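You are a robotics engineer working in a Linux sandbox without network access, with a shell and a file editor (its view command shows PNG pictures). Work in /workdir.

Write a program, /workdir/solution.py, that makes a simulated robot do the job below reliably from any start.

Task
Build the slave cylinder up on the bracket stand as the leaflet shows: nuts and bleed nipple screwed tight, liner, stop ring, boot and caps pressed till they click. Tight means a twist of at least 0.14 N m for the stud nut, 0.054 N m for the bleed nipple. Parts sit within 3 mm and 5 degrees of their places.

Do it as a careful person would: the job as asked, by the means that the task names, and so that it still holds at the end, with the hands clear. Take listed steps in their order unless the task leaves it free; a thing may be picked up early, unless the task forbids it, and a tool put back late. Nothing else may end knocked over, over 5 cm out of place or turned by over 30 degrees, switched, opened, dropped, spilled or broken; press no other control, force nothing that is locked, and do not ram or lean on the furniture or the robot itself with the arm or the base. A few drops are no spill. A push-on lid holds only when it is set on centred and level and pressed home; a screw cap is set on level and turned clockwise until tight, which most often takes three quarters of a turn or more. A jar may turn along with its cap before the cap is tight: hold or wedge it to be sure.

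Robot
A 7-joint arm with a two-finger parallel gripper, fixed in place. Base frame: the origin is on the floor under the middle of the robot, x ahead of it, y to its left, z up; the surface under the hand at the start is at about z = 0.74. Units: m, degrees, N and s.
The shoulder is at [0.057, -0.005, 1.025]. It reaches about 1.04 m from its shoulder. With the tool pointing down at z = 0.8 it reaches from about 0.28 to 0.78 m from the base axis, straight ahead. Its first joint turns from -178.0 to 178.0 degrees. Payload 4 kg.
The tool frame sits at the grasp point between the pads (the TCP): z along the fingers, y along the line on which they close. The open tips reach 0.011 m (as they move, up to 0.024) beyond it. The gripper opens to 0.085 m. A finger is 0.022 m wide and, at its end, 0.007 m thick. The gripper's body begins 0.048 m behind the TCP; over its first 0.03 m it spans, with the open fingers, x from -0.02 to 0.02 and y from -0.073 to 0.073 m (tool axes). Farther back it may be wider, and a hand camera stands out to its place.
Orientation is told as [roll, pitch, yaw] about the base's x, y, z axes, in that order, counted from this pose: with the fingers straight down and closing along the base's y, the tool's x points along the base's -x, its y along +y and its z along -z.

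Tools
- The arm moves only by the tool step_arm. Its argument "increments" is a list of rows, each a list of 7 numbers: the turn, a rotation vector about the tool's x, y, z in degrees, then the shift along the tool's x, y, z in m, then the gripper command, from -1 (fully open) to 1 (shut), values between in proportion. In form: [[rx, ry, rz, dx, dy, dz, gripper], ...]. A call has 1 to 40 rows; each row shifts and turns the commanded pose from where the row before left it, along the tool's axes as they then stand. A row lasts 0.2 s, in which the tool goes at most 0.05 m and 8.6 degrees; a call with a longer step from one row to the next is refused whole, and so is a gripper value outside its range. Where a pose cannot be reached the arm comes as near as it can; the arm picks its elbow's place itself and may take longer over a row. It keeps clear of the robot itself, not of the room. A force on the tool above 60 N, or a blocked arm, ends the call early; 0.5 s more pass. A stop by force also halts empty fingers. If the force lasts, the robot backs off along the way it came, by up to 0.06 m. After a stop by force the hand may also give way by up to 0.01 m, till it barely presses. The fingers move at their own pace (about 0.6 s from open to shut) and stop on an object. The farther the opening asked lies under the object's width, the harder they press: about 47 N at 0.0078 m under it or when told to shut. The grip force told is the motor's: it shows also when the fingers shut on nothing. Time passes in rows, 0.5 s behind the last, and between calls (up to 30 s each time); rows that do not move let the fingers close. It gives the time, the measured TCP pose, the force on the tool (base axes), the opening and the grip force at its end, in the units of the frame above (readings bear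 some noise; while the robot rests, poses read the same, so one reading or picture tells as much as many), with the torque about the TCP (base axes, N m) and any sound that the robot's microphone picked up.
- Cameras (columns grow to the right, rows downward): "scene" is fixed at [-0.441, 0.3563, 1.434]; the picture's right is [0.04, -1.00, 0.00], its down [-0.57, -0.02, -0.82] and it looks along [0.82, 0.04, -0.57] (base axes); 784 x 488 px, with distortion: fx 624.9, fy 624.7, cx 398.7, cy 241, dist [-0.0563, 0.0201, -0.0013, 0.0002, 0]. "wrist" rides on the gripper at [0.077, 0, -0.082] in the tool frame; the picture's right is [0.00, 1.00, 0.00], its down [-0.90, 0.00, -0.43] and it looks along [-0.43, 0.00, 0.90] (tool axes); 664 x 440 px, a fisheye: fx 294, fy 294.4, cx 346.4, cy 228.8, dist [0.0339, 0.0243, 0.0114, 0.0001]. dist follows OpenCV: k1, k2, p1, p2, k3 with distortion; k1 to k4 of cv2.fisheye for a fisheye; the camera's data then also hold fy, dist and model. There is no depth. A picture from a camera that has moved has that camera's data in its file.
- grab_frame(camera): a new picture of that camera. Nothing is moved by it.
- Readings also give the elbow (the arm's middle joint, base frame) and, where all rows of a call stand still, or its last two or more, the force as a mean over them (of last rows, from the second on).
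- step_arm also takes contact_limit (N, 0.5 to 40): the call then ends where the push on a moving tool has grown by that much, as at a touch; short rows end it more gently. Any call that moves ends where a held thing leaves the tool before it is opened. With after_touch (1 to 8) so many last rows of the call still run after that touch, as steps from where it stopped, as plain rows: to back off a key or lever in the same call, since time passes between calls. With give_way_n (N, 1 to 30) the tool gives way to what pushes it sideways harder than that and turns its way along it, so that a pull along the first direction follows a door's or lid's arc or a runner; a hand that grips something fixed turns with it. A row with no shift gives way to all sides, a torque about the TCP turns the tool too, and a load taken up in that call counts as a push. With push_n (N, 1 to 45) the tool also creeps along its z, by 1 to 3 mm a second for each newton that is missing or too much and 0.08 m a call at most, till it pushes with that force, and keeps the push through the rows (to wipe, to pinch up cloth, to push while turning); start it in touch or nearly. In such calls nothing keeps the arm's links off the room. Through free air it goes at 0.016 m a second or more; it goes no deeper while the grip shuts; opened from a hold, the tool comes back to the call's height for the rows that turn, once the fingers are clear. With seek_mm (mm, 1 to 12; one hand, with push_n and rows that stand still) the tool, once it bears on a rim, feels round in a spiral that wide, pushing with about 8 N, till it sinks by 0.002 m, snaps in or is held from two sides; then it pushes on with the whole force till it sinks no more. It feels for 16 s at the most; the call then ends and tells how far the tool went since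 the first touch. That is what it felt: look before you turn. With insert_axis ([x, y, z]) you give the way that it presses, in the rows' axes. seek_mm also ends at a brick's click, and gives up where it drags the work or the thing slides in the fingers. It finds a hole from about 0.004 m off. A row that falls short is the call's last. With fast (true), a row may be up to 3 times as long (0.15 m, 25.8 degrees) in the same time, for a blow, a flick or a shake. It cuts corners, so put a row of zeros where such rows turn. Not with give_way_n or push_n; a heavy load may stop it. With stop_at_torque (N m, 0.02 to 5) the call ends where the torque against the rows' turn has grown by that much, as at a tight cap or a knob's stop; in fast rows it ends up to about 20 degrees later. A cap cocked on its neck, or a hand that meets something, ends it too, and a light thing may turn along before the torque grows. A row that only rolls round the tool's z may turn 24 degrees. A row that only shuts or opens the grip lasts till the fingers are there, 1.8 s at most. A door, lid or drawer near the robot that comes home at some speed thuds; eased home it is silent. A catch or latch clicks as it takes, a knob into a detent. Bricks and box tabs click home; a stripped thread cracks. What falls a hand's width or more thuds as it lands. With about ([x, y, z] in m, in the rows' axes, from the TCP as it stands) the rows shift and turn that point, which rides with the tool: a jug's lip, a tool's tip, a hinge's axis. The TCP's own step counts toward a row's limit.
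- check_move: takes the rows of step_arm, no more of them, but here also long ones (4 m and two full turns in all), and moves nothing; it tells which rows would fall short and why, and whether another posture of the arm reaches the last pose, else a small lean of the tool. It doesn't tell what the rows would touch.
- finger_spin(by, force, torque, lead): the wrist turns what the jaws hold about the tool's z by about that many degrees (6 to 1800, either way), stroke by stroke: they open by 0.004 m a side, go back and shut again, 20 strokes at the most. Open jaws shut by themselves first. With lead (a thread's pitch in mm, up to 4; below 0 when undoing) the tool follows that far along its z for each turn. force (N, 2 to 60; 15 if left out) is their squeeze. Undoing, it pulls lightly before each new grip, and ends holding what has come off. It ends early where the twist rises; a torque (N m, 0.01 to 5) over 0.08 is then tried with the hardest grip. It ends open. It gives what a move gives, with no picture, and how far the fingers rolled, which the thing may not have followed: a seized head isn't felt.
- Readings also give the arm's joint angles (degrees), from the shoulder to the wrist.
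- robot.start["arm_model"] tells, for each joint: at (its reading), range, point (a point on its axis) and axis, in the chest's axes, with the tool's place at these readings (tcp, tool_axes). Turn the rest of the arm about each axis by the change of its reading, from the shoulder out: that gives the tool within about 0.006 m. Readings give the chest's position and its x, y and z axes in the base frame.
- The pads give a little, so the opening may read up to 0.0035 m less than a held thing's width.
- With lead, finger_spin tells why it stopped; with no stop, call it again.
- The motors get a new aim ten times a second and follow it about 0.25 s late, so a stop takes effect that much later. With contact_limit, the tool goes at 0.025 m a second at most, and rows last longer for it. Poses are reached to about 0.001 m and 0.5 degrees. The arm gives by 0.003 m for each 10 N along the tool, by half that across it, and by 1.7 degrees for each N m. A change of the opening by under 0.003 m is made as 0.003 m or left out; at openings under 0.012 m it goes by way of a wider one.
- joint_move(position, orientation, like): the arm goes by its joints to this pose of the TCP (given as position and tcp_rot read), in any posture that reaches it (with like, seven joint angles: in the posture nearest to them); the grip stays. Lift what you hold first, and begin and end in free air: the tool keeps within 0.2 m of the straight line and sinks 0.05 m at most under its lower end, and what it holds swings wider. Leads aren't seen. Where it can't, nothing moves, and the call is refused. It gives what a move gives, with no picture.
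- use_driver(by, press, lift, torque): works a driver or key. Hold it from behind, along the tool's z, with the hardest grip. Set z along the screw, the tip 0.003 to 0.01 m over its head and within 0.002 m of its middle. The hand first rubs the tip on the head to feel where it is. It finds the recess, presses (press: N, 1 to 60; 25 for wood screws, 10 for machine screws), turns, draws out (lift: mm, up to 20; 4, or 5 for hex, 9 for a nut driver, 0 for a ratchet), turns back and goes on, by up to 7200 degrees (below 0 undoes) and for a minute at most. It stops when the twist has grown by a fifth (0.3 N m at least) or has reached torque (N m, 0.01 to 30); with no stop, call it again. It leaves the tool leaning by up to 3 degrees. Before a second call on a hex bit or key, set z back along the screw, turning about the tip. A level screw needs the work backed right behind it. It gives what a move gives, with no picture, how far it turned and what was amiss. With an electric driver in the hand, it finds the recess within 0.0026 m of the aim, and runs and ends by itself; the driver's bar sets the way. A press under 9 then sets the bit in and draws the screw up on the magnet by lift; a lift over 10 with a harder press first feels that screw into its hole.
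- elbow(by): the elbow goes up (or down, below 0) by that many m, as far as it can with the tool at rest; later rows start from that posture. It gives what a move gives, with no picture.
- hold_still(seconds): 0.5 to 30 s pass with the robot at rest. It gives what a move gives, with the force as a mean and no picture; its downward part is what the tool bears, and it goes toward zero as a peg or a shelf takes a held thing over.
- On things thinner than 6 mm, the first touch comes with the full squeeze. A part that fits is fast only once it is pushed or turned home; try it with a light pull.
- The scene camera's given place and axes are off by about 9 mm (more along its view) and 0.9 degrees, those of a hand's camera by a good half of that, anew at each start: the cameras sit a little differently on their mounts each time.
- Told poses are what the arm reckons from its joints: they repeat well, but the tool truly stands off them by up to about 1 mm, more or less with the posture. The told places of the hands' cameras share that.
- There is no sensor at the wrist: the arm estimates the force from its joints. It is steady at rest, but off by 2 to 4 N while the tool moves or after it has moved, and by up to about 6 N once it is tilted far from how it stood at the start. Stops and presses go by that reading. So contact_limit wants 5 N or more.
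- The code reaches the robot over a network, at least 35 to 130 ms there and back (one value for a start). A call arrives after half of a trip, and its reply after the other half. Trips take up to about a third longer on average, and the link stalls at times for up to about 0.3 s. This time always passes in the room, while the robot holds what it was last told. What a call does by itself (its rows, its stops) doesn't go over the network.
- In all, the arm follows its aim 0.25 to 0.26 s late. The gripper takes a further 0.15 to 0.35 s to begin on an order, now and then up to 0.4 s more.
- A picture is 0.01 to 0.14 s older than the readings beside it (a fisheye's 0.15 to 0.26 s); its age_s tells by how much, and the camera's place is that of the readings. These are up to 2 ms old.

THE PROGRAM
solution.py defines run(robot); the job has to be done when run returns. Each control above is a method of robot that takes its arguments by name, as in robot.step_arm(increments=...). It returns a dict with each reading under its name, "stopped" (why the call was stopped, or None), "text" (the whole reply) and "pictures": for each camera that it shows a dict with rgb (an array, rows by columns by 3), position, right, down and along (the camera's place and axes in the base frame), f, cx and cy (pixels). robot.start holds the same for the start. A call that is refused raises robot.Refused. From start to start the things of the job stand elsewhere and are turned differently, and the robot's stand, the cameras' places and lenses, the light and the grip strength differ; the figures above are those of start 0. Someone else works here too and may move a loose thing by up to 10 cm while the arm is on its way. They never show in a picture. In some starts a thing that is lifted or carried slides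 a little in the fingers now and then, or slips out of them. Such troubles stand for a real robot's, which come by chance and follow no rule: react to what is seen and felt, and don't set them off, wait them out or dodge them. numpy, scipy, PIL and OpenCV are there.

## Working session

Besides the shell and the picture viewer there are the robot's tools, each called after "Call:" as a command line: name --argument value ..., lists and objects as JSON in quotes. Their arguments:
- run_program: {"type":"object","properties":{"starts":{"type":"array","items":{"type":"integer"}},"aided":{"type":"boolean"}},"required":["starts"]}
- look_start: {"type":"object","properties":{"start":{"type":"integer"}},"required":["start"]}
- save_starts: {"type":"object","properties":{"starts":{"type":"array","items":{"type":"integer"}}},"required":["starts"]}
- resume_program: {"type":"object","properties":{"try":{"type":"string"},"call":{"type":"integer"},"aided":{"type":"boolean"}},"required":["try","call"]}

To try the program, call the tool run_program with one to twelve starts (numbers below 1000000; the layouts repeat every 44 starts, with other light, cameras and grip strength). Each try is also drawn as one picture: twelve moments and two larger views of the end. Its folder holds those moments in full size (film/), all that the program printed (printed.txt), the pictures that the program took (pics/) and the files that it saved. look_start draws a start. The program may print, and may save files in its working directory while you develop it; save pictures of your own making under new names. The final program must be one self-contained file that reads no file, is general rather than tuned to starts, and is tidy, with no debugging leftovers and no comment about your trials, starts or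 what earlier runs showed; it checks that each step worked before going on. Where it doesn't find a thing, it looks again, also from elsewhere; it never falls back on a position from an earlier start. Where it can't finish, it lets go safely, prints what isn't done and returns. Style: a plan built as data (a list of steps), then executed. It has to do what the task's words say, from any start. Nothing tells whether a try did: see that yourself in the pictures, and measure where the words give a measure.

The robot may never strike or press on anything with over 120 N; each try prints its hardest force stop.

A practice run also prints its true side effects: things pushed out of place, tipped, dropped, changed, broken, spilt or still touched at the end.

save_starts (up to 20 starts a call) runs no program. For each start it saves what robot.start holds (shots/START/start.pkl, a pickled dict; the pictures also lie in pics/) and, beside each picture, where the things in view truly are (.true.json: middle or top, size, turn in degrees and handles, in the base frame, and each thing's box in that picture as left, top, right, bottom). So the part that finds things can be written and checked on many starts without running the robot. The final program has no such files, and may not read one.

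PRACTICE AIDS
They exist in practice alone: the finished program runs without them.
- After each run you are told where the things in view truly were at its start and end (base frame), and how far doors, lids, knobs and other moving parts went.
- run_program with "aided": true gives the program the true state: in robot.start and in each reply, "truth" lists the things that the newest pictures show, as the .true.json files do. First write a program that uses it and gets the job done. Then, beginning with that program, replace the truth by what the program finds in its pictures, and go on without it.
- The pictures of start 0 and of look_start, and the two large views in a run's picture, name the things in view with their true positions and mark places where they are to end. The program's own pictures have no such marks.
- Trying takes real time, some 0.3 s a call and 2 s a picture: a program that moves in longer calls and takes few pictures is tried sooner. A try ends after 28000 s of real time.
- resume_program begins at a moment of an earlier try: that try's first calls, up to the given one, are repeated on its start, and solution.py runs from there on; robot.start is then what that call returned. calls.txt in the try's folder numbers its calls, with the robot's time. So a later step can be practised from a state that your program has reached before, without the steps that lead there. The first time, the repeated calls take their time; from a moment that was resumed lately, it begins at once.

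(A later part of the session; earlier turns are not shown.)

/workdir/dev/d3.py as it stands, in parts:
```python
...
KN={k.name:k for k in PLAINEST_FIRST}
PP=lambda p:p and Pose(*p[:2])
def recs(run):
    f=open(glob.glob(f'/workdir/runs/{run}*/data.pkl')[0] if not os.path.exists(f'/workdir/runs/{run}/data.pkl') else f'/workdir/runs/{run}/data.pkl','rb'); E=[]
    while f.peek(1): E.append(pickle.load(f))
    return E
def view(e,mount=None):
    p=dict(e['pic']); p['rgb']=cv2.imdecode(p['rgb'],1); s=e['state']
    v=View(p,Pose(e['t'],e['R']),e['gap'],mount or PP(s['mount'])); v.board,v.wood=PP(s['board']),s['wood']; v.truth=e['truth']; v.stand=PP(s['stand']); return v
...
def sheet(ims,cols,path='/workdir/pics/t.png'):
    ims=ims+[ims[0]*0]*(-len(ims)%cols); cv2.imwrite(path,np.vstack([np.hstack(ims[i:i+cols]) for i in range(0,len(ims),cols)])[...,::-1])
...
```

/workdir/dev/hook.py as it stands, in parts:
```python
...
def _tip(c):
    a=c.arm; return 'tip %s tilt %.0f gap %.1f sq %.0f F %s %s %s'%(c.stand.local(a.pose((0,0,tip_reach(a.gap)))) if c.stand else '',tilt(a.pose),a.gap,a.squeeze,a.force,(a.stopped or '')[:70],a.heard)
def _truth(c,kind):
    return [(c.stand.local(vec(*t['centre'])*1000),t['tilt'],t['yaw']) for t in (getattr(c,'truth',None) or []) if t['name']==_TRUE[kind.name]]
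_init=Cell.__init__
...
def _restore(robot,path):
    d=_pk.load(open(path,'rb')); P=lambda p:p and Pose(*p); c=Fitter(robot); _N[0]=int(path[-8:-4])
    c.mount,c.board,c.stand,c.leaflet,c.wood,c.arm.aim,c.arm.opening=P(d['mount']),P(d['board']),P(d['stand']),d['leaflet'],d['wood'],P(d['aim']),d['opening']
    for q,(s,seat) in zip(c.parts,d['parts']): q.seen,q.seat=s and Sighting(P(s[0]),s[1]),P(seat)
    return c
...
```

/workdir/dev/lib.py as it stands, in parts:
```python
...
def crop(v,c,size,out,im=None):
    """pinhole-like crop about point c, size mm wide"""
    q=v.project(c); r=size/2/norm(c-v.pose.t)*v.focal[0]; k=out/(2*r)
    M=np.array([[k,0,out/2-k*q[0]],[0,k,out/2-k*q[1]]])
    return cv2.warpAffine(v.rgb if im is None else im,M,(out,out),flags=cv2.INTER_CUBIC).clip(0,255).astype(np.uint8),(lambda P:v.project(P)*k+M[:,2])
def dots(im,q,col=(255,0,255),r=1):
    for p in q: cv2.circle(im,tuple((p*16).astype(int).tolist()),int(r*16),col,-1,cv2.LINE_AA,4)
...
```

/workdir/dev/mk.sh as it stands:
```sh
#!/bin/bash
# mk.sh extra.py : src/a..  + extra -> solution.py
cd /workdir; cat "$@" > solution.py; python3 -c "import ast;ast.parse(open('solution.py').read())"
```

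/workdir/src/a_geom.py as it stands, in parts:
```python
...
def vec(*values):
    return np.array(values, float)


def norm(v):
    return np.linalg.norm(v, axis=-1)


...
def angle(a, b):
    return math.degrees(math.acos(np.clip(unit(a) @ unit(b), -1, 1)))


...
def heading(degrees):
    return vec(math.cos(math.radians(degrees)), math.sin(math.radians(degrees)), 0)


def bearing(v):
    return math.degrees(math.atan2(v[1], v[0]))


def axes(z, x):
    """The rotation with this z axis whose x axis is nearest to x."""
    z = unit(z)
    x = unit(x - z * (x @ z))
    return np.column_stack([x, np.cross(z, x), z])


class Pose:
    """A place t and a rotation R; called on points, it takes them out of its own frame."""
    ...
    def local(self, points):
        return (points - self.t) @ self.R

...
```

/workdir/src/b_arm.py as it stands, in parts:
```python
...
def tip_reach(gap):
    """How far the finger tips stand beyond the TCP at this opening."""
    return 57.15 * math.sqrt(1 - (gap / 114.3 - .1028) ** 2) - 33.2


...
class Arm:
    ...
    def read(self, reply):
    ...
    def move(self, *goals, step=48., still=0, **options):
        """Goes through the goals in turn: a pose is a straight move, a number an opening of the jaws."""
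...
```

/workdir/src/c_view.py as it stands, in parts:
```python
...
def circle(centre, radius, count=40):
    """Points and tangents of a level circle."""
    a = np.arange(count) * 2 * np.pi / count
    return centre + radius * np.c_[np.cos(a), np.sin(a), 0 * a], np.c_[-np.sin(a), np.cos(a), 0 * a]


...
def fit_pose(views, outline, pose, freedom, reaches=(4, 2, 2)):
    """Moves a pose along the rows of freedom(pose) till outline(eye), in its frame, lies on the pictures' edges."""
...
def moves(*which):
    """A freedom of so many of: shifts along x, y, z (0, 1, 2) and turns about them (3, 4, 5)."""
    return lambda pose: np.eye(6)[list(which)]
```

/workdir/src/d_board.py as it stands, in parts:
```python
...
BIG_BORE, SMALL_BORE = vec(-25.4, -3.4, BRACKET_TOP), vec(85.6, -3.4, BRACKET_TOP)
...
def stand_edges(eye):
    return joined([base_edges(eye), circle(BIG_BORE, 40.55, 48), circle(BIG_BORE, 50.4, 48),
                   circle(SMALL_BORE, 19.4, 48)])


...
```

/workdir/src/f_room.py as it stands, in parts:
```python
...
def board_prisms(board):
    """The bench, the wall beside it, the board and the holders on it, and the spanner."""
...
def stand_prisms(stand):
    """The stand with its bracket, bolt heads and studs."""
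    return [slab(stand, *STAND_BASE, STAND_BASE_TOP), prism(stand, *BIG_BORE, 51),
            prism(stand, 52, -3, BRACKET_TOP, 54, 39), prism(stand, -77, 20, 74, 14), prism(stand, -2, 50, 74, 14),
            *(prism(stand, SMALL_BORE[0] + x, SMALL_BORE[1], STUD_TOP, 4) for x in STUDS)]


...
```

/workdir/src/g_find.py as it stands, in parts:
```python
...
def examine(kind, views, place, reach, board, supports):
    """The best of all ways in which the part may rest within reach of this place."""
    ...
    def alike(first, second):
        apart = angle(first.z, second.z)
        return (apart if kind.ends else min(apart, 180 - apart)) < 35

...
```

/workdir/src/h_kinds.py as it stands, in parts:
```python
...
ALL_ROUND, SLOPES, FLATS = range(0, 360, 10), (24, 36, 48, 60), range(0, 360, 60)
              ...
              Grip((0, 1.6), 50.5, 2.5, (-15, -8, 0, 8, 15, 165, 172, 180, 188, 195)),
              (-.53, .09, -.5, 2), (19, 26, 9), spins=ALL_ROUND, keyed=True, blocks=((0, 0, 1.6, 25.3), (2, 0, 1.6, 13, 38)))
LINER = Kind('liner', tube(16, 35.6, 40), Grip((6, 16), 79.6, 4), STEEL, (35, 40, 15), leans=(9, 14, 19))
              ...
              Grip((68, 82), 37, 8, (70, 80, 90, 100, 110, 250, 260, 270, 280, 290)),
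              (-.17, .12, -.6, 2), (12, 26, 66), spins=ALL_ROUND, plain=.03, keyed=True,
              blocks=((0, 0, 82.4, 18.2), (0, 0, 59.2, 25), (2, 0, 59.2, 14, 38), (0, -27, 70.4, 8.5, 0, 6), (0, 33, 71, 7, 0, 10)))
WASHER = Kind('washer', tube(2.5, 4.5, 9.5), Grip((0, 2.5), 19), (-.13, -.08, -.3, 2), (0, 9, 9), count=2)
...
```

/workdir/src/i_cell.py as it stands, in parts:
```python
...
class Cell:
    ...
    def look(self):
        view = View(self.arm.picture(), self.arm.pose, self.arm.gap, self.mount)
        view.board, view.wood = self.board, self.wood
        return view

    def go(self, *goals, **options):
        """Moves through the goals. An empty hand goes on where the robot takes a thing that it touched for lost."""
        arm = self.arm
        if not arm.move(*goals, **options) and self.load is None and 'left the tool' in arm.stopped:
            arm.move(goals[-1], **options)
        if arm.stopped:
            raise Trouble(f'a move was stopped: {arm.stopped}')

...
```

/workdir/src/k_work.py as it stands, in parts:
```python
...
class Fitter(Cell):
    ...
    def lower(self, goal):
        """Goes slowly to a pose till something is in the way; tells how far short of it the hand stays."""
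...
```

```bash
cd /workdir; sed -i "s/(a.stopped or '')\[:70\]/(a.stopped or '')[12:40]/; s/return \[(c.stand.local(vec(\*t\['centre'\])\*1000),t\['tilt'\],t\['yaw'\])/return ['%s %s %s'%(c.stand.local(vec(*t['centre'])*1000),t['tilt'],t['yaw'])/" dev/hook.py; L(){ cut -c1-175 runs/$1/log.txt | grep -v -E ' (fit|grasp_for) '; }; L 027_start3|head -8; L 027_start4 | tail -22; L 027_start6 | tail -9; L 027_start8 | tail -9; cd dev; python3 d3.py 027_start3:7,8 027_start6:15,16
```

```text
  21     33 survey   cpu 6 pic 6
  24     48 inspect gasket True standing [-305.1   36.3    8.5] tilt 0 q 0.42 lead 181 true [(array([-303. ,   35.7,    9.3]), 0, -45.0)] cpu 0 pic 7
  29     66 lower  short 0.0 tip [-303.8   36.3    6. ] tilt 0 gap 62.3 sq 0 F [0.1 0.2 0.7]   cpu 0 pic 8
  31     69 take gasket tip [-303.8   36.1   26.5] tilt 0 gap 49.6 sq 18 F [ 1.3 -0.1 -0.5]   cpu 0 pic 8
  35     80 gauge  stand [1.3 0.7 1.3] match 0.63 guide None INHAND [-1.1 -0.5 -1.3] tilt 0/0 cpu 0 pic 9
  38     84 lower  short 15.3 tip [85.5 -3.4 84.4] tilt 0 gap 49.6 sq 18 F [ 0.8 -1.3  0.9] stopped in row 3: the force on the tool changed by as much as was aske  cpu 0 pic 9
  38     84 TROUBLE set_down gasket the gasket does not go in | tip [85.5 -3.4 84.4] tilt 0 gap 49.6 sq 18 F [ 0.8 -1.3  0.9] stopped in row 3: the force on the tool changed b
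  44     85 inspect liner True standing [-184.6   29.7    8.4] tilt 0 q 0.79 lead 375 true [(array([-185.9,   29.4,    8.6]), 0, -45.0)] cpu 0 pic 11
  50     98 lower  short 0.0 tip [-186.2   30.3   12. ] tilt 0 gap 85.2 sq 0 F [0.1 0.1 0.3]   cpu 0 pic 12
  52    101 take liner tip [-186.4   30.4   34.7] tilt 0 gap 79.7 sq 19 F [ 1.6 -1.1 -2.7]   cpu 0 pic 12
  56    114 gauge  stand [-0.6 -0.1  0.8] match 0.49 guide None INHAND [ 0.9 -0.5  0.8] tilt 0/0 cpu 0 pic 13
  60    122 lower  short 0.0 tip [-25.4  -2.6  69. ] tilt 0 gap 79.7 sq 19 F [ 1.6 -0.8 -1.5]   cpu 0 pic 13
  62    125 set_down liner tip [-25.4  -3.7  88.3] tilt 0 gap 85.2 sq 0 F [ 1.2 -0.6 -1.2]   cpu 0 pic 13
  64    129 lower  short 0.0 tip [-25.6  -3.4  69. ] tilt 0 gap 65.5 sq 0 F [ 0.8  0.4 -0.1]   cpu 0 pic 13
  71    135    ! step_arm stopped in row 2: the held thing left the tool; the commanded pose is now the measured one snap
  74    140 AFTER liner [(array([-25.3,  -2.2,  59.4]), 0, 105.0)]
  77    144 inspect barrel True standing [-186.9  -80.7   40.4] tilt 0 q 0.23 lead 195 true [(array([-183.8,  -75.5,   40.4]), 0, -45.0)] cpu 0 pic 15
  82    153 lower  short 0.0 tip [-185.3  -80.9   64.5] tilt 0 gap 49.2 sq 0 F [ 0.5 -0.1 -0.3]   cpu 0 pic 16
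  84    157 take barrel tip [-184.8  -80.1   98.9] tilt 0 gap 37.2 sq 39 F [ 2.5 -0.5 -6.2]   cpu 0 pic 16
  88    162 gauge  stand [ 0.2 -0.7 -0.3] match 0.52 guide None INHAND [ 4.8  0.6 -0.1] tilt 0/0 cpu 0 pic 17
  91    169 lower  short 0.0 tip [85.2 -3.5 81.8] tilt 0 gap 37.2 sq 39 F [-0.3 -0.2 -3.1]   cpu 0 pic 17
  93    171 set_down barrel tip [ 85.8  -3.3 109.1] tilt 0 gap 42.7 sq 0 F [ 1.5 -0.6 -0.4]   cpu 0 pic 17
  97    176 AFTER barrel [(array([87. ,  0.9, 58.5]), 0, -46.0)]
 101    183 inspect washer True standing [-316.4  -64.5    9.3] tilt 0 q 0.83 lead 152 true [(array([-316.2,  -63.2,    9.5]), 0, -45.0), (array([-266.7,  -63.3,    9.5]), 0, 
 106    198 lower  short 0.0 tip [-315.7  -62.1    4.7] tilt 0 gap 30.7 sq 0 F [-1.2 -1.5 -0.5]   cpu 0 pic 20
 108    201 take washer tip [-315.9  -62.2   27.7] tilt 0 gap 18.7 sq 18 F [ 0.9 -1.4 -1.1]   cpu 0 pic 20
 112    213 gauge  stand [-0.5  0.1 -0.5] match 0.59 guide None INHAND [ 1.1  0.3 -0.1] tilt 0/0 cpu 0 pic 21
 115    218 lower  short 7.6 tip [127.4  -3.4  84.9] tilt 0 gap 18.7 sq 18 F [-1.3  0.1  0.8] stopped in row 3: the force on the tool changed by as much as was aske  cpu 0 pic
 115    218 TROUBLE set_down washer the washer does not go in | tip [127.4  -3.4  84.9] tilt 0 gap 18.7 sq 18 F [-1.3  0.1  0.8] stopped in row 3: the force on the tool change
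  65    125 lower  short 0.0 tip [-25.7  -3.8  67.7] tilt 0 gap 65.1 sq 0 F [-0.6 -0.2 -0.1]   cpu 0 pic 13
  71    130    ! step_arm stopped in row 2: the held thing left the tool; the commanded pose is now the measured one snap
  74    134 AFTER liner [(array([-25.3,  -3.5,  57.8]), 0, -159.0)]
  77    137 inspect barrel True standing [-186.7  -81.1   39.7] tilt 0 q 0.12 lead 149 true [(array([-183.5,  -77.3,   38.8]), 0, -45.0)] cpu 0 pic 15
  82    157 lower  short 0.0 tip [-185.8  -80.2   64. ] tilt 0 gap 49.3 sq 0 F [ 0.4 -1.2 -0.5]   cpu 0 pic 16
  84    160 take barrel tip [-185.6  -80.4   98.2] tilt 0 gap 36.9 sq 44 F [ 1.1 -0.5 -5.8]   cpu 0 pic 16
  88    171 gauge  stand [ 0.3 -0.6 -0.6] match 0.52 guide None INHAND [-3.8 -1.1  1.6] tilt 0/0 cpu 0 pic 17
  91    177 lower  short 22.1 tip [ 85.5  -2.9 102.9] tilt 0 gap 36.9 sq 43 F [ 0.9 -0.2 -4.3] stopped in row 3: the force on the tool changed by as much as was aske  cpu 0 pi
  91    177 TROUBLE set_down barrel the barrel does not go in | tip [ 85.5  -2.9 102.9] tilt 0 gap 36.9 sq 43 F [ 0.9 -0.2 -4.3] stopped in row 3: the force on the tool change
  43     86 AFTER gasket [(array([87.4, -3. , 69.4]), 0, -44.0)]
  46     91 inspect liner True standing [-168.6   33.4    8.1] tilt 0 q 0.65 lead 327 true [(array([-169.9,   34.2,    8.4]), 0, 126.0)] cpu 0 pic 11
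  52    104 lower  short 0.0 tip [-168.8   34.6   12. ] tilt 0 gap 85.1 sq 0 F [-2.5 -2.5  0.1]   cpu 0 pic 12
  54    106 take liner tip [-169.    34.6   34.5] tilt 0 gap 79.0 sq 16 F [-0.3 -1.  -1.9]   cpu 0 pic 12
  58    120 gauge  stand [-0.3 -0.1  1.2] match 0.54 guide None INHAND [ 0.3 -0.1  0.5] tilt 0/0 cpu 0 pic 13
  62    128 lower  short 0.0 tip [-25.   -2.7  69.7] tilt 0 gap 79.0 sq 16 F [ 0.5 -1.3  0.9]   cpu 0 pic 13
  64    130 set_down liner tip [-25.8  -3.1  88.3] tilt 0 gap 85.1 sq 0 F [-2.3 -1.2 -2. ]   cpu 0 pic 13
  67    135 lower  short 9.7 tip [-25.5  -3.5  78. ] tilt 0 gap 65.4 sq 0 F [-1.5 -2.3  2.6] stopped in row 3: the force on the tool changed by as much as was aske  cpu 0 pic 
  86    153    ! step_arm stopped in row 2: the held thing left the tool; the commanded pose is now the measured one None
```

View /workdir/pics/t.png

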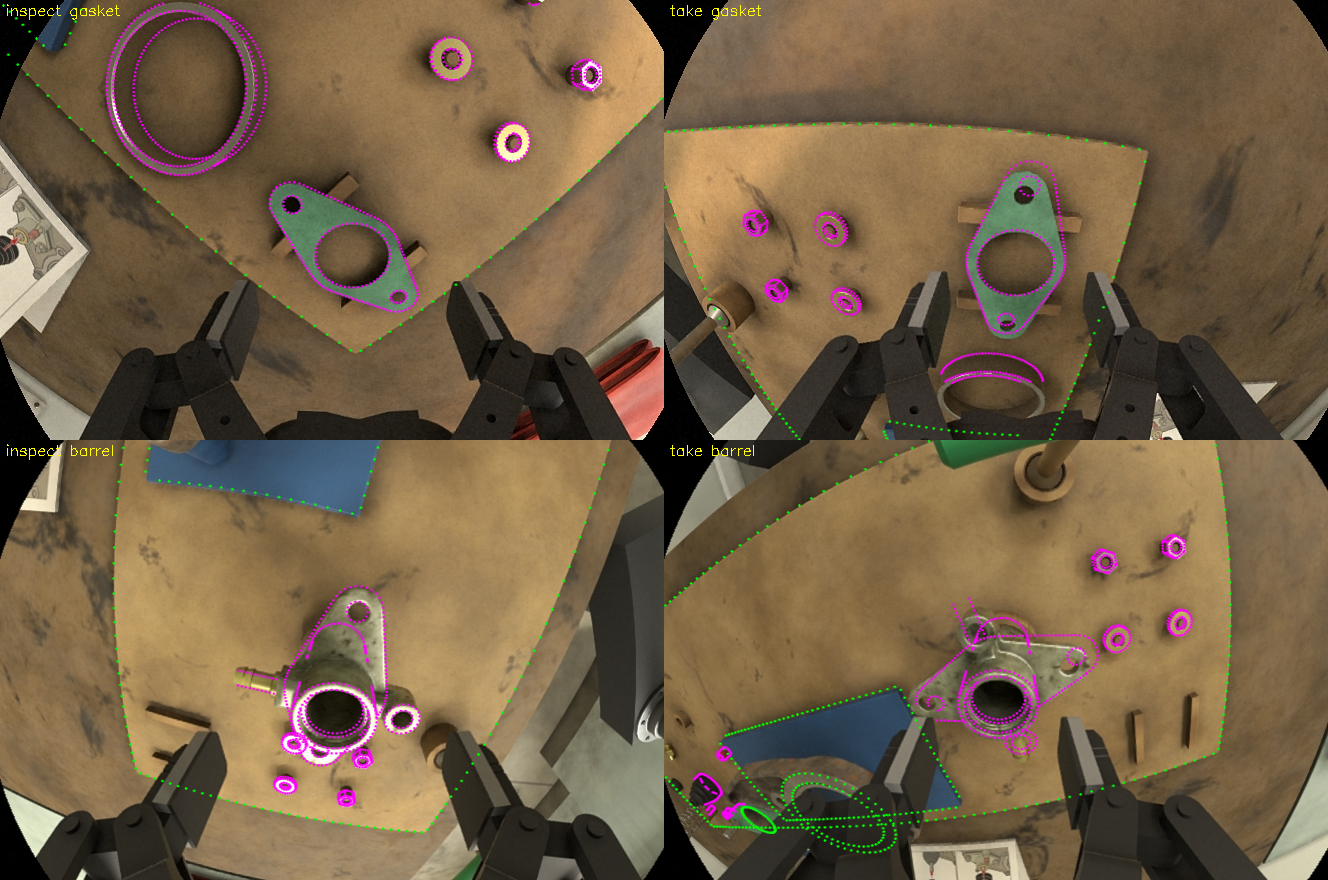

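```bash
cd /workdir; python3 - <<'E'
def sub(f,a,b):
    s=open(f).read(); assert a in s,(f,a); open(f,'w').write(s.replace(a,b))
sub('src/g_find.py',"        apart = angle(first.z, second.z)\n        return (apart if kind.ends else min(apart, 180 - apart)) < 35","        apart = angle(first.x, second.x) if kind.keyed else angle(first.z, second.z)\n        return (apart if kind.ends or kind.keyed else min(apart, 180 - apart)) < 35")
s=open('src/h_kinds.py').read().replace("spins=ALL_ROUND, keyed","spins=range(0, 360, 3), keyed").replace("spins=ALL_ROUND, plain","spins=range(0, 360, 3), plain"); open('src/h_kinds.py','w').write(s)
E
cat > dev/t_k.py <<'E'
from d3 import *
for r in ('027_start3','027_start4','027_start6','027_start8','022_start3','022_start4','022_start6','022_start8'):
    for e in recs(r):
        if e['name'] in('inspect gasket','inspect barrel'):
            k=KN[e['name'][8:]]; v=view(e); p=[PP(s) for n,s,_ in e['state']['parts'] if n==k.name][0]; t0=time.time()
            f=examine(k,[v],p.t,6,v.board,board_prisms(v.board)+stand_prisms(v.stand)); print(r,k.name,'prior %.0f'%bearing(v.board.R.T@p.x),v.board.local(f.pose.t),'%.1f q %.2f lead %.0f %.1fs'%(bearing(v.board.R.T@f.pose.x),f.quality,f.lead,time.time()-t0))
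E
cd dev; python3 t_k.py; cd ..
cat > dev/e20.py <<'E'
def run(robot):
    f=_restore(robot,'/workdir/runs/027_start8/state0043.pkl'); a=f.arm; a.opening=75.6; a.aim=a.pose
    def L(n):
        v=f.look(); p=fit_pose([v],LINER.shape.outline,L.p,moves(0,1,2,3,4),(6,4,3,2,2)); L.p=p
        print(n,_tip(f),_truth(f,LINER),'fit',f.stand.local(p.t),f.stand.R.T@p.z*57)
    L.p=Pose(a.pose((0,0,tip_reach(79)-4)),axes(Z,X)); L('hover'); print(f.stand.R.T@a.pose.x)
    t=Pose(f.stand(BIG_BORE)+vec(0,0,1.2+tip_reach(79)),a.pose.R)
    f.go(t+Z*14,step=8); L.p=L.p+(a.pose((0,0,tip_reach(79)-4))-L.p.t); L('rim')
    for k in range(8):
        z=a.pose.t; f.go(t+(Z*(12.5-.6*k)+t.x*1.3*(-1)**k),step=1); L.p=L.p+(a.pose.t-z); L(k)
    for h in (6,4,2,0):
        z=a.pose.t; f.go(t+Z*h,step=1); L.p=L.p+(a.pose.t-z); L('h%d'%h)
    f.go(85); L('open')
E
dev/mk.sh src/*.py dev/hook.py dev/e20.py; ls runs/027_start8
```

```text
027_start3 gasket prior 0 [-305.34   35.63    8.55] -0.2 q 1.03 lead 109 0.4s
027_start4 gasket prior -0 [-307.04   35.14    8.53] -0.0 q 1.05 lead 112 0.4s
027_start4 barrel prior -0 [-186.18  -81.     41.23] 0.4 q 0.41 lead 104 0.6s
027_start6 gasket prior 0 [-306.57   35.13    8.54] -0.2 q 1.07 lead 122 0.5s
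027_start6 barrel prior 1 [-185.66  -81.01   41.24] -0.1 q 0.33 lead 62 0.6s
027_start8 gasket prior -0 [-306.39   35.3     8.48] -0.1 q 0.99 lead 98 0.4s
022_start3 gasket prior 0 [-305.37   35.78    8.53] -0.2 q 1.03 lead 113 0.4s
022_start4 gasket prior -0 [-306.82   35.55    8.46] -0.1 q 1.06 lead 116 0.4s
022_start6 gasket prior 0 [-306.62   34.9     8.49] -0.1 q 1.08 lead 117 0.5s
022_start8 gasket prior -0 [-306.6    34.91    8.53] -0.1 q 0.98 lead 97 0.4s
calls.txt
data.pkl
film
film.png
log.txt
pics
printed.txt
solution.py
state0021.pkl
state0040.pkl
state0043.pkl
```

Call:
resume_program --try "027_start8" --call 58 --aided true

```text
start 8: the program ran to its end; ended at 137 s after 29 calls; force stops 0; side effects: none; picture: runs/028_start8/film.png
truly, at the start (base frame, m): flange gasket middle [0.164, 0.734, 0.761], turned -45.0 degrees; cylinder barrel middle [0.17, 0.57, 0.793], turned -45.0 degrees; thick washer middle [0.085, 0.672, 0.761], turned -45.0 degrees; thick washer middle [0.12, 0.636, 0.761], turned -45.0 degrees; return spring middle [0.55, 0.293, 0.769], turned -166.0 degrees; cup seal middle [0.641, 0.181, 0.757], turned 13.0 degrees; cylinder piston middle [0.449, 0.136, 0.765], turned -165.0 degrees; clutch rod middle [0.636, 0.276, 0.789], turned -45.0 degrees; steel liner middle [0.258, 0.639, 0.76], turned 126.0 degrees; stud nut middle [0.046, 0.633, 0.763], turned -45.0 degrees; stud nut middle [0.081, 0.598, 0.763], turned -45.0 degrees; brass stop ring middle [0.683, 0.26, 0.756], turned -44.0 degrees; bleed nipple middle [0.591, 0.112, 0.746], turned 156.0 degrees; red dust cap middle [0.553, 0.146, 0.758], turned 22.0 degrees; rubber boot middle [0.519, 0.078, 0.77], turned 159.0 degrees; blue rod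 tip middle [0.634, 0.333, 0.76], turned -17.0 degrees
truly, at the end (base frame, m): flange gasket middle [0.414, 0.431, 0.821], turned -45.0 degrees; cylinder barrel middle [0.17, 0.57, 0.793], turned -45.0 degrees; thick washer middle [0.085, 0.672, 0.761], turned -45.0 degrees; thick washer middle [0.12, 0.636, 0.761], turned -45.0 degrees; return spring middle [0.55, 0.293, 0.769], turned -166.0 degrees; cup seal middle [0.641, 0.181, 0.757], turned 13.0 degrees; cylinder piston middle [0.449, 0.136, 0.765], turned -165.0 degrees; clutch rod middle [0.636, 0.276, 0.789], turned -45.0 degrees; steel liner middle [0.334, 0.51, 0.821], turned -83.0 degrees; stud nut middle [0.046, 0.633, 0.763], turned -45.0 degrees; stud nut middle [0.081, 0.598, 0.763], turned -45.0 degrees; brass stop ring middle [0.683, 0.26, 0.756], turned -44.0 degrees; bleed nipple middle [0.591, 0.112, 0.746], turned 156.0 degrees; red dust cap middle [0.553, 0.146, 0.758], turned 22.0 degrees; rubber boot middle [0.519, 0.078, 0.77], turned 159.0 degrees; blue rod tip middle [0.634, 0.333, 0.76], turned -17.0 degrees
hover tip [-25.4  -3.7  89.1] tilt 0 gap 79.0 sq 16 F [-0.7 -2.   0.1]   ['[-25.   -3.5  87.4] 0 -84.0'] fit [-25.9  -4.5  87.6] [ 1.2  0.6 57. ]
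[1.  0.3 0. ]
rim tip [-25.2  -3.6  83.3] tilt 0 gap 79.0 sq 16 F [-2.2 -0.1  0.2]   ['[-25.   -3.5  81.4] 0 -84.0'] fit [-25.4  -4.4  84.1] [ 2.   1.7 56.9]
0 tip [-24.6  -2.1  82.3] tilt 0 gap 79.0 sq 16 F [-3.4 -1.4 -0.2]   ['[-24.3  -1.4  80.4] 0 -84.0'] fit [-24.   -3.1  81.3] [-0.4 -0.1 57. ]
1 tip [-26.8  -3.3  81.2] tilt 0 gap 79.0 sq 16 F [ 0.3 -0.7  0.6]   ['[-25.7  -2.8  79.4] 0 -84.0'] fit [-26.7  -3.9  79. ] [ 0.3 -0.2 57. ]
2 tip [-24.1  -2.1  81.5] tilt 0 gap 79.0 sq 16 F [-1.4 -0.6 -2.3]   ['[-23.6  -2.1  79.4] 0 -84.0'] fit [-24.3  -3.1  79.4] [ 0.2 -0.3 57. ]
3 tip [-26.7  -3.1  80.1] tilt 0 gap 79.0 sq 16 F [ 0.2 -0.9 -1.5]   ['[-25.7  -2.8  78.4] 0 -84.0'] fit [-26.8  -3.8  78. ] [ 0.4 -0.2 57. ]
4 tip [-24.6  -2.9  79.7] tilt 0 gap 79.0 sq 16 F [-1.5 -0.7 -1.6]   ['[-24.3  -2.8  78.4] 0 -84.0'] fit [-24.7  -3.8  77.8] [ 0.1 -0.3 57. ]
5 tip [-26.7  -2.8  79.2] tilt 0 gap 79.0 sq 17 F [-0.4 -1.8 -0.7]   ['[-25.7  -2.8  77.4] 0 -84.0'] fit [-27.1  -3.6  77.2] [ 0.3 -0.2 57. ]
6 tip [-24.1  -2.   78.3] tilt 0 gap 79.0 sq 16 F [-2.4 -2.   1.1]   ['[-23.6  -2.1  76.4] 0 -84.0'] fit [-24.1  -2.6  76.1] [ 0.3 -0.2 57. ]
7 tip [-27.   -3.1  78.2] tilt 0 gap 79.0 sq 16 F [-1.5 -2.3 -0.5]   ['[-26.4  -2.1  76.4] 0 -84.0'] fit [-27.2  -3.8  76. ] [ 0.3 -0.3 57. ]
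h6 tip [-26.1  -3.   76.3] tilt 0 gap 79.0 sq 17 F [-4.1 -0.6  1.9]   ['[-25.7  -2.8  74.4] 0 -84.0'] fit [-26.3  -3.6  74.2] [-0.  -0.4 57. ]
h4 tip [-26.   -3.   75.9] tilt 0 gap 79.0 sq 17 F [-4.6 -1.6  4.5]   ['[-25.7  -2.8  74.4] 1 -84.0'] fit [-25.8  -3.5  74. ] [-0.3 -0.9 57. ]
h2 tip [-25.6  -2.6  75. ] tilt 0 gap 79.0 sq 16 F [-4.2 -1.9  6.2]   ['[-25.   -2.1  73.4] 2 -83.0'] fit [-25.7  -3.6  73.7] [-0.4 -1.6 57. ]
h0 tip [-25.5  -3.   73.9] tilt 0 gap 79.0 sq 17 F [-3.9 -1.9  8.1]   ['[-25.7  -2.8  73.4] 3 -83.0'] fit [-25.8  -3.7  73.4] [-0.7 -2.7 56.9]
open tip [-25.4  -3.1  76.3] tilt 0 gap 85.1 sq 0 F [-1.7  0.8  1.7]   ['[-25.   -3.5  69.4] 9 -83.0'] fit [-26.1  -4.2  69.9] [-2.9 -7.5 56.4]
```

```bash
cd /workdir/dev; cat > t_h.py <<'E'
from d3 import *
E=recs('028_start8'); ims=[]
for k,e in enumerate(E):
    v=view(e); tool=v.tool
    st=fit_pose([v],stand_edges,v.stand,moves(0,1,2,5),(6,3,2,2))
    bore=fit_pose([v],lambda eye:tuple(a[(a0[:,0]>BIG_BORE[0]-10)] for a0 in [circle(BIG_BORE,50.4,120)[0]] for a in circle(BIG_BORE,50.4,120)),st,moves(0,1),(3,2,2))
    t=[t for t in v.truth if 'liner' in t['name']][0]
    p=fit_pose([v],LINER.shape.outline,Pose(vec(*t['centre'])*1000,axes(Z,X)),moves(0,1,2,3,4),(6,5,3,2,2))
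    print(k,'stand',v.stand.local(st.t),'liner-bore',st.local(p.t)-BIG_BORE,bore.local(p.t)-BIG_BORE,'inhand',tool.local(p.t))
    if k in(0,11,13,14):
        im,pr=crop(v,p.t-Z*5,130,600); dots(im,pr(st(stand_edges(st.local(v.pose.t))[0])),(0,255,0),.8); ims.append(im)
sheet(ims,2)
E
python3 t_h.py
```

```text
0 stand [-0.58 -0.74  0.99] liner-bore [-0.05 -0.47 17.63] [-0.25 -0.62 17.63] inhand [-0.84  0.51 15.31]
1 stand [-0.43  0.13  0.5 ] liner-bore [ 0.12 -1.19 12.66] [ 0.1  -0.3  12.66] inhand [-0.7   0.26 14.96]
2 stand [-0.21 -0.85  0.48] liner-bore [ 0.87  1.14 11.47] [ 0.75  1.   11.47] inhand [-0.38  0.8  15.18]
3 stand [ 0.13 -0.98 -0.55] liner-bore [-1.4   0.14 11.38] [-1.23  0.07 11.38] inhand [-0.09  0.62 15.19]
4 stand [-0.16 -0.83  0.16] liner-bore [ 1.34  0.92 11.11] [ 1.2   0.97 11.11] inhand [-0.37  0.87 15.06]
5 stand [-0.04 -0.8   0.65] liner-bore [-1.39  0.13  9.17] [-1.57 -0.06  9.17] inhand [-0.38  0.61 15.11]
6 stand [-0.29 -0.91  0.17] liner-bore [1.07 0.35 9.46] [0.99 0.47 9.46] inhand [-0.26  0.8  14.9 ]
7 stand [-0.46 -0.88  0.38] liner-bore [-1.19  0.56  8.64] [-1.3   0.26  8.64] inhand [-0.54  0.63 15.01]
8 stand [-0.16 -0.75  1.6 ] liner-bore [1.47 1.41 6.28] [1.04 0.64 6.28] inhand [-0.15  0.55 15.24]
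9 stand [-0.44 -0.83  0.83] liner-bore [-1.3   0.23  6.96] [-1.63 -0.13  6.96] inhand [-0.34  0.66 15.24]
10 stand [-0.6  -0.95  1.81] liner-bore [-0.27  0.56  4.21] [-0.58  0.06  4.21] inhand [-0.33  0.55 15.1 ]
11 stand [-0.08 -0.72  0.25] liner-bore [-0.33  0.38  5.47] [-0.48  0.51  5.47] inhand [ 0.07  0.51 15.01]
12 stand [-0.04 -0.75  0.12] liner-bore [-0.23  0.34  5.31] [-0.18  0.42  5.31] inhand [-0.35  0.95 14.39]
13 stand [-0.22 -0.79  0.76] liner-bore [-0.16  0.31  4.45] [-0.24  0.22  4.45] inhand [-0.5   0.55 13.51]
14 stand [-0.31 -0.82  0.35] liner-bore [1.19 0.93 1.59] [1.25 0.89 1.59] inhand [ 0.83  0.23 16.79]
```

View /workdir/pics/t.png

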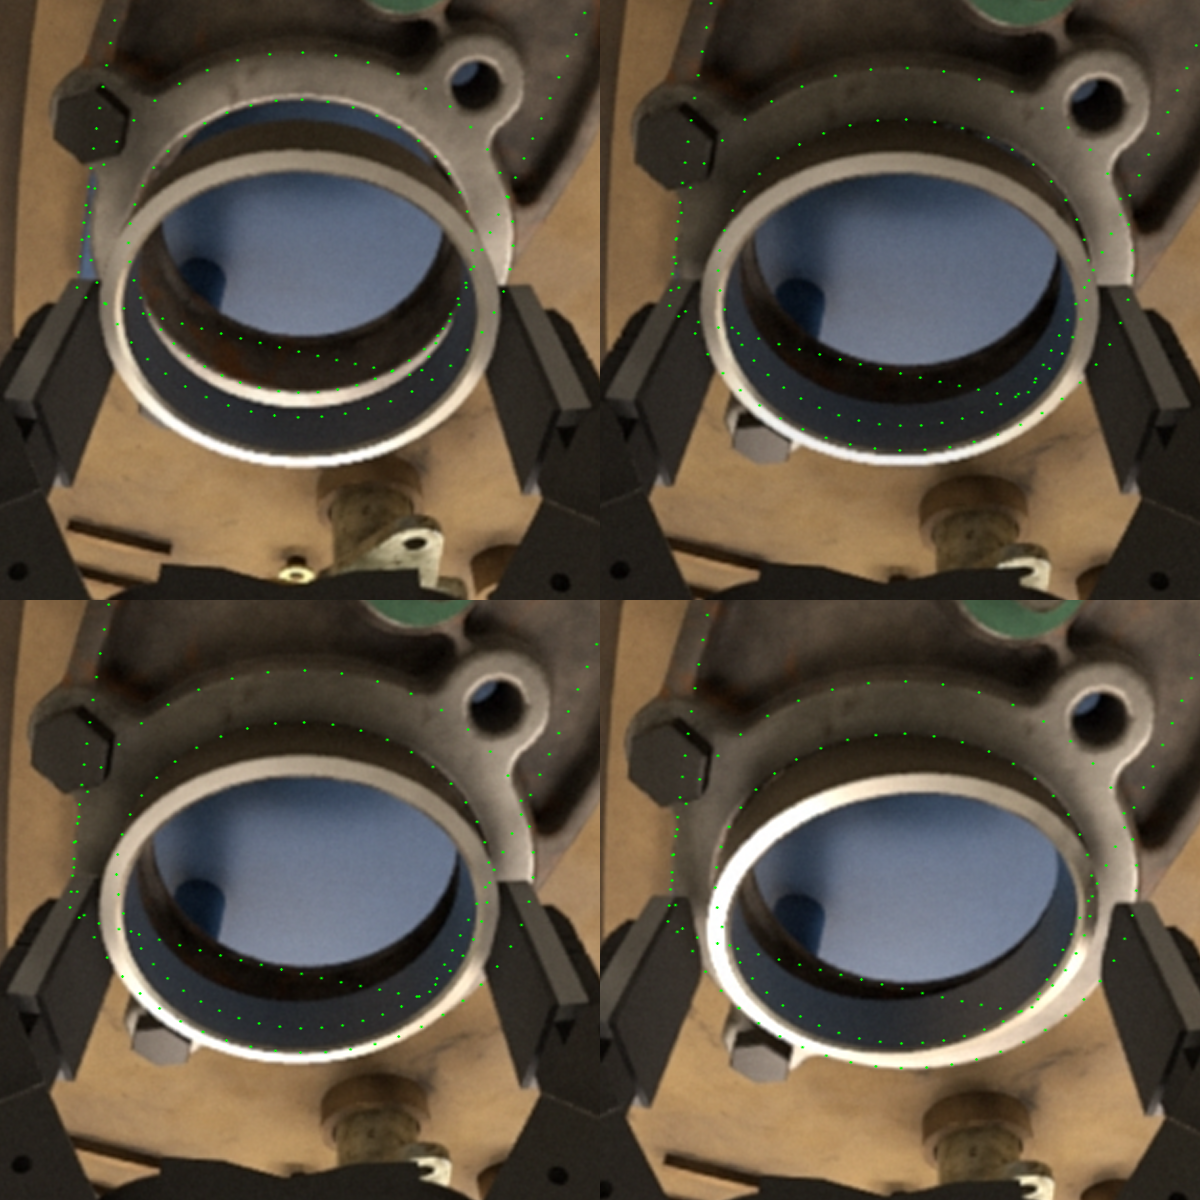

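```bash
cd /workdir; cat > dev/e20.py <<'E'
def run(robot):
    if robot.start['finger_gap']<.03:
        f=_restore(robot,'/workdir/runs/027_start4/state0097.pkl'); a=f.arm; a.opening=16; a.aim=a.pose
        f.look(); print(_tip(f),_truth(f,WASHER)); top=a.pose+Z*6
        for off in (0*X,X*1.5,-Y*2,vec(-2,1.5,0)):
            f.go(top+off); print('short',f.lower(top+(off-Z*13)),_tip(f))
            a.move(still=5,push_n=6,seek_mm=3); print(a.reply['text'][:700]); a.aim=a.pose; f.look(); print(_tip(f),_truth(f,WASHER)); f.go(a.aim+Z*16)
        return
    f=_restore(robot,'/workdir/runs/027_start8/state0043.pkl'); a=f.arm; a.opening=75.6; a.aim=a.pose
    t=Pose(f.stand(BIG_BORE+vec(-.2,-.8,0))+vec(0,0,1.2+tip_reach(79)),a.pose.R)
    for off in [0*X]+[heading(b)*1.1 for b in range(0,360,60)]:
        g=t+off; f.go(g+Z*12); f.go(g+Z*8,step=2)
        f.go(*(g+(Z*(7.5-k/8)+heading(45*k)*min(1.6,.4+k/8)) for k in range(36)),step=.7); F=a.force
        s=f.lower(g); v=f.look(); st=fit_pose([v],stand_edges,f.stand,moves(0,1,2,5),(6,3,2,2))
        print(off,'short %.1f'%s,F,_tip(f),_truth(f,LINER),f.stand.local(st.t)); f.go(t+Z*12,step=3)
E
dev/mk.sh src/*.py dev/hook.py dev/e20.py; ls runs/027_start4
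```

```text
calls.txt
data.pkl
film
film.png
log.txt
pics
printed.txt
solution.py
state0021.pkl
state0039.pkl
state0041.pkl
state0072.pkl
state0074.pkl
state0093.pkl
state0097.pkl
```

Call:
resume_program --try "027_start8" --call 58 --aided true

```text
start 8: the program ran to its end; ended at 254 s after 49 calls; force stops 0; side effects: slave liner is still touched; picture: runs/029_start8/film.png
truly, at the start (base frame, m): flange gasket middle [0.164, 0.734, 0.761], turned -45.0 degrees; cylinder barrel middle [0.17, 0.57, 0.793], turned -45.0 degrees; thick washer middle [0.085, 0.672, 0.761], turned -45.0 degrees; thick washer middle [0.12, 0.636, 0.761], turned -45.0 degrees; return spring middle [0.55, 0.293, 0.769], turned -166.0 degrees; cup seal middle [0.641, 0.181, 0.757], turned 13.0 degrees; cylinder piston middle [0.449, 0.136, 0.765], turned -165.0 degrees; clutch rod middle [0.636, 0.276, 0.789], turned -45.0 degrees; steel liner middle [0.258, 0.639, 0.76], turned 126.0 degrees; stud nut middle [0.046, 0.633, 0.763], turned -45.0 degrees; stud nut middle [0.081, 0.598, 0.763], turned -45.0 degrees; brass stop ring middle [0.683, 0.26, 0.756], turned -44.0 degrees; bleed nipple middle [0.591, 0.112, 0.746], turned 156.0 degrees; red dust cap middle [0.553, 0.146, 0.758], turned 22.0 degrees; rubber boot middle [0.519, 0.078, 0.77], turned 159.0 degrees; blue rod tip middle [0.634, 0.333, 0.76], turned -17.0 degrees
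truly, at the end (base frame, m): flange gasket middle [0.413, 0.431, 0.821], turned -44.0 degrees; cylinder barrel middle [0.17, 0.571, 0.793], turned -45.0 degrees; thick washer middle [0.085, 0.672, 0.761], turned -45.0 degrees; thick washer middle [0.12, 0.636, 0.761], turned -45.0 degrees; return spring middle [0.55, 0.293, 0.769], turned -166.0 degrees; cup seal middle [0.641, 0.181, 0.757], turned 13.0 degrees; cylinder piston middle [0.449, 0.137, 0.765], turned -165.0 degrees; clutch rod middle [0.636, 0.276, 0.789], turned -45.0 degrees; steel liner middle [0.334, 0.509, 0.833], turned -83.0 degrees; stud nut middle [0.046, 0.633, 0.763], turned -45.0 degrees; stud nut middle [0.081, 0.598, 0.763], turned -45.0 degrees; brass stop ring middle [0.683, 0.26, 0.756], turned -44.0 degrees; bleed nipple middle [0.591, 0.112, 0.746], turned 156.0 degrees; red dust cap middle [0.553, 0.146, 0.758], turned 22.0 degrees; rubber boot middle [0.519, 0.078, 0.77], turned 159.0 degrees; blue rod tip middle [0.634, 0.333, 0.76], turned -16.0 degrees
[0. 0. 0.] short 0.0 [-2.9  1.4  1.1] tip [-26.4  -4.   69.5] tilt 0 gap 79.0 sq 17 F [-4.3  0.   3.5]   ['[-25.7  -2.8  68.4] 6 -83.0'] [-0.2 -1.   0.1]
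[1.1 0.  0. ] short 0.0 [-3.1 -3.8  1.4] tip [-25.6  -3.2  69. ] tilt 0 gap 78.7 sq 16 F [-4.3 -2.5  5.9]   ['[-25.7  -2.8  67.4] 0 -83.0'] [-0.2 -0.9 -0.1]
[0.6 1.  0. ] short 0.8 [-0.8 -3.5  2.7] tip [-25.7  -3.7  68.8] tilt 0 gap 78.7 sq 16 F [-0.6 -3.1  0.9] ow 2: the force on the tool   ['[-25.7  -2.8  68.4] 2 -83.0'] [-0.1 -0.7  0.3]
[-0.5  1.   0. ] short 0.0 [ 1.5 -7.1  5.3] tip [-26.7  -3.5  70.4] tilt 0 gap 79.0 sq 18 F [ 0.8 -6.5  8.7]   ['[-26.4  -3.5  71.4] 11 -83.0'] [-0.1 -0.9 -1.2]
[-1.1  0.   0. ] short 0.0 [-0.2 -6.4  6.9] tip [-26.8  -3.3  69.4] tilt 0 gap 79.0 sq 19 F [-0.8 -5.7  6.9]   ['[-26.4  -3.5  71.4] 13 -83.0'] [-0.2 -1.2 -0.3]
[-0.6 -1.   0. ] short 2.3 [ 0.9 -3.7  9.8] tip [-26.9  -3.6  68.9] tilt 0 gap 79.0 sq 18 F [-0.3 -1.1  2.2] ow 2: the force on the tool   ['[-26.4  -3.5  71.4] 13 -83.0'] [-0.5 -0.9  0.1]
[ 0.6 -1.   0. ] short 0.0 [ 1.8 -0.6  1.2] tip [-26.1  -3.9  68.8] tilt 0 gap 79.0 sq 18 F [ 0.4 -0.5  1.8]   ['[-25.   -3.5  71.4] 12 -83.0'] [-0.4 -0.9 -0.5]
```

Call:
resume_program --try "027_start4" --call 115 --aided true

```text
start 4: the program ran to its end; ended at 268 s after 25 calls; force stops 0; side effects: slave washer0 is still touched; picture: runs/030_start4/film.png
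truly, at the start (base frame, m): flange gasket middle [0.235, 0.663, 0.761], turned -45.0 degrees; cylinder barrel middle [0.241, 0.5, 0.793], turned -45.0 degrees; thick washer middle [0.156, 0.601, 0.761], turned -45.0 degrees; thick washer middle [0.191, 0.566, 0.761], turned -45.0 degrees; return spring middle [0.576, 0.177, 0.769], turned 24.0 degrees; cup seal middle [0.564, 0.071, 0.757], turned -27.0 degrees; cylinder piston middle [0.624, 0.262, 0.765], turned -148.0 degrees; clutch rod middle [0.707, 0.205, 0.789], turned -45.0 degrees; steel liner middle [0.315, 0.576, 0.76], turned -45.0 degrees; stud nut middle [0.117, 0.562, 0.763], turned -45.0 degrees; stud nut middle [0.152, 0.527, 0.763], turned -45.0 degrees; brass stop ring middle [0.572, 0.295, 0.756], turned 112.0 degrees; bleed nipple middle [0.538, 0.044, 0.758], turned -169.0 degrees; red dust cap middle [0.605, 0.37, 0.758], turned 133.0 degrees; rubber boot middle [0.691, 0.1, 0.77], turned 149.0 degrees; blue rod tip middle [0.764, 0.21, 0.76], turned -11.0 degrees
truly, at the end (base frame, m): flange gasket middle [0.485, 0.361, 0.821], turned -45.0 degrees; cylinder barrel middle [0.487, 0.363, 0.81], turned -45.0 degrees; thick washer middle [0.513, 0.331, 0.855], turned 125.0 degrees; thick washer middle [0.191, 0.566, 0.761], turned -45.0 degrees; return spring middle [0.576, 0.177, 0.769], turned 24.0 degrees; cup seal middle [0.564, 0.071, 0.757], turned -27.0 degrees; cylinder piston middle [0.624, 0.262, 0.765], turned -148.0 degrees; clutch rod middle [0.707, 0.205, 0.789], turned -45.0 degrees; steel liner middle [0.405, 0.44, 0.812], turned 105.0 degrees; stud nut middle [0.117, 0.562, 0.763], turned -45.0 degrees; stud nut middle [0.152, 0.527, 0.763], turned -45.0 degrees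; brass stop ring middle [0.572, 0.295, 0.756], turned 112.0 degrees; bleed nipple middle [0.538, 0.044, 0.758], turned -169.0 degrees; red dust cap middle [0.605, 0.37, 0.758], turned 134.0 degrees; rubber boot middle [0.691, 0.1, 0.77], turned 149.0 degrees; blue rod tip middle [0.764, 0.21, 0.76], turned -11.0 degrees
e: [-0.51, -2.79, 4.87]
ft_torque: [0.15, 0.07, -0.01]
finger_gap: 0.0187
grasp_force: 17.5
joint angles: [36.9, 44.2, 1.4, 76.3, -1.0, 60.1, -65.4]
elbow: [0.2979, 0.172, 1.3261]
joints allow a turn about the tool's z of: [140.0, -280.0]
the tool went since the first touch: [-0.0014, 0.0006, -0.0014]
chest position: [0.0002, -0.0002, 1.0248]
chest axes: [[1.0, 0.0, 0.0], [0.0, 1.0, 0.0], [0.0, 0.0, 1.0]]
stopped in row 5: it sank and bears again, or is held from two sides; the commanded pose is now the measured one
tip [126.8  -2.6  81.7] tilt 1 gap 18.7 sq 18 F [ 0.2 -1.1 -1. ] ow 5: it sank and bears agai  ['[128.   -2.1  88.5] 40 103.0', '[-266.7  -63.3    9.5] 0 -45.0']
short 5.167204273105536 tip [127.8  -2.8  82.7] tilt 0 gap 18.7 sq 17 F [ 1.6 -0.1 -0.5] ow 2: the force on the tool  
t: 255.4
position: [0.5142, 0.3309, 0.8547]
tcp_rot: [0.6, -0.4, 150.2]
ft_force: [1.1, -0.1, -0.2]
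mean force: [0.58, 0.31, 4.53]
ft_torque: [0.09, 0.27, 0.14]
finger_gap: 0.0173
grasp_force: 17.1
joint angles: [36.7, 44.5, 1.5, 76.1, -1.3, 60.1, -64.7]
elbow: [0.3001, 0.172, 1.3249]
joints allow a turn about the tool's z of: [140.0, -280.0]
the tool went since the first touch: [0.0004, 0.0001, -0.0027]
chest position: [0.0002, -0.0002, 1.0248]
chest axes: [[1.0, 0.0, 0.0], [0.0, 1.0, 0.0], [0.0, 0.0, 1.0]]
stopped in row 5: it sank and bears again, or is held from two sides; the commanded pose is now the measured one
tip [128.1  -2.3  79.3] tilt 1 gap 17.3 sq 17 F [ 1.1 -0.1 -0.2] ow 5: it sank and bears agai  ['[128.   -2.1  88.5] 42 121.0', '[-266.7  -63.3    9.5] 0 -45.0']
short 8.614522621712734 tip [124.7  -3.2  86.2] tilt 0 gap 17.3 sq 17 F [ 2.1 -1.4  0.5] ow 3: the force on the tool  
t: 266.9
position: [0.5131, 0.3312, 0.8535]
tcp_rot: [-0.1, -0.2, 150.4]
ft_force: [2.3, -1.5, 0.7]
mean force: [3.55, -1.75, 3.9]
ft_torque: [0.01, 0.23, 0.13]
finger_gap: 0.0173
grasp_force: 16.7
joint angles: [36.8, 44.1, 1.6, 77.3, -1.5, 58.6, -64.4]
elbow: [0.298, 0.171, 1.3269]
joints allow a turn about the tool's z of: [150.0, -280.0]
the tool went since the first touch: [0.0016, -0.0016, -0.0078]
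chest position: [0.0002, -0.0002, 1.0248]
chest axes: [[1.0, 0.0, 0.0], [0.0, 1.0, 0.0], [0.0, 0.0, 1.0]]
stopped in row 5: it sank and bears again, or is held from two sides; the commanded pose is now the measured one
tip [127.1  -2.6  78.1] tilt 0 gap 17.3 sq 17 F [ 2.3 -1.5  0.7] ow 5: it sank and bears agai  ['[127.3  -2.8  87.5] 31 125.0', '[-266.7  -63.3    9.5] 0 -45.0']
```

```bash
cd /workdir; cat > dev/e20.py <<'E'
def run(robot):
    if robot.start['finger_gap']<.03:
        f=_restore(robot,'/workdir/runs/027_start4/state0097.pkl'); a=f.arm; a.opening=0; a.aim=a.pose; K=WASHER
        t=Pose(f.stand(vec(*bore(73.6+tip_reach(19),42))),a.pose.R); up=20; T=lambda:_truth(f,K)[:1]
    else:
        f=_restore(robot,'/workdir/runs/027_start8/state0043.pkl'); a=f.arm; a.opening=0; a.aim=a.pose; K=LINER
        t=Pose(f.stand(BIG_BORE+vec(-.2,-.8,0))+vec(0,0,1.2+tip_reach(79)),a.pose.R); up=11; T=lambda:_truth(f,K)[:1]
    f.go(0,still=3); f.look(); print(_tip(f),T())
    for off in [0*X]+[heading(b)*1.1 for b in range(0,360,60)]:
        g=t+off; f.go(g+Z*up,still=3)
        ok=a.move(g,step=.7,contact_limit=5); s=norm(a.pose.t-g.t); f.look(); print(off,'short %.1f'%s,a.force,T())
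        if s>2:
            t0=a.reply['t']; a.move(still=5,push_n=5,seek_mm=3); a.aim=a.pose; f.look(); print('   seek %.0f s'%(a.reply['t']-t0),_tip(f),T())
        f.go(a.aim+Z*(t.t[2]+up-a.aim.t[2]),step=3)
E
dev/mk.sh src/*.py dev/hook.py dev/e20.py
```

```text
(no output)
```

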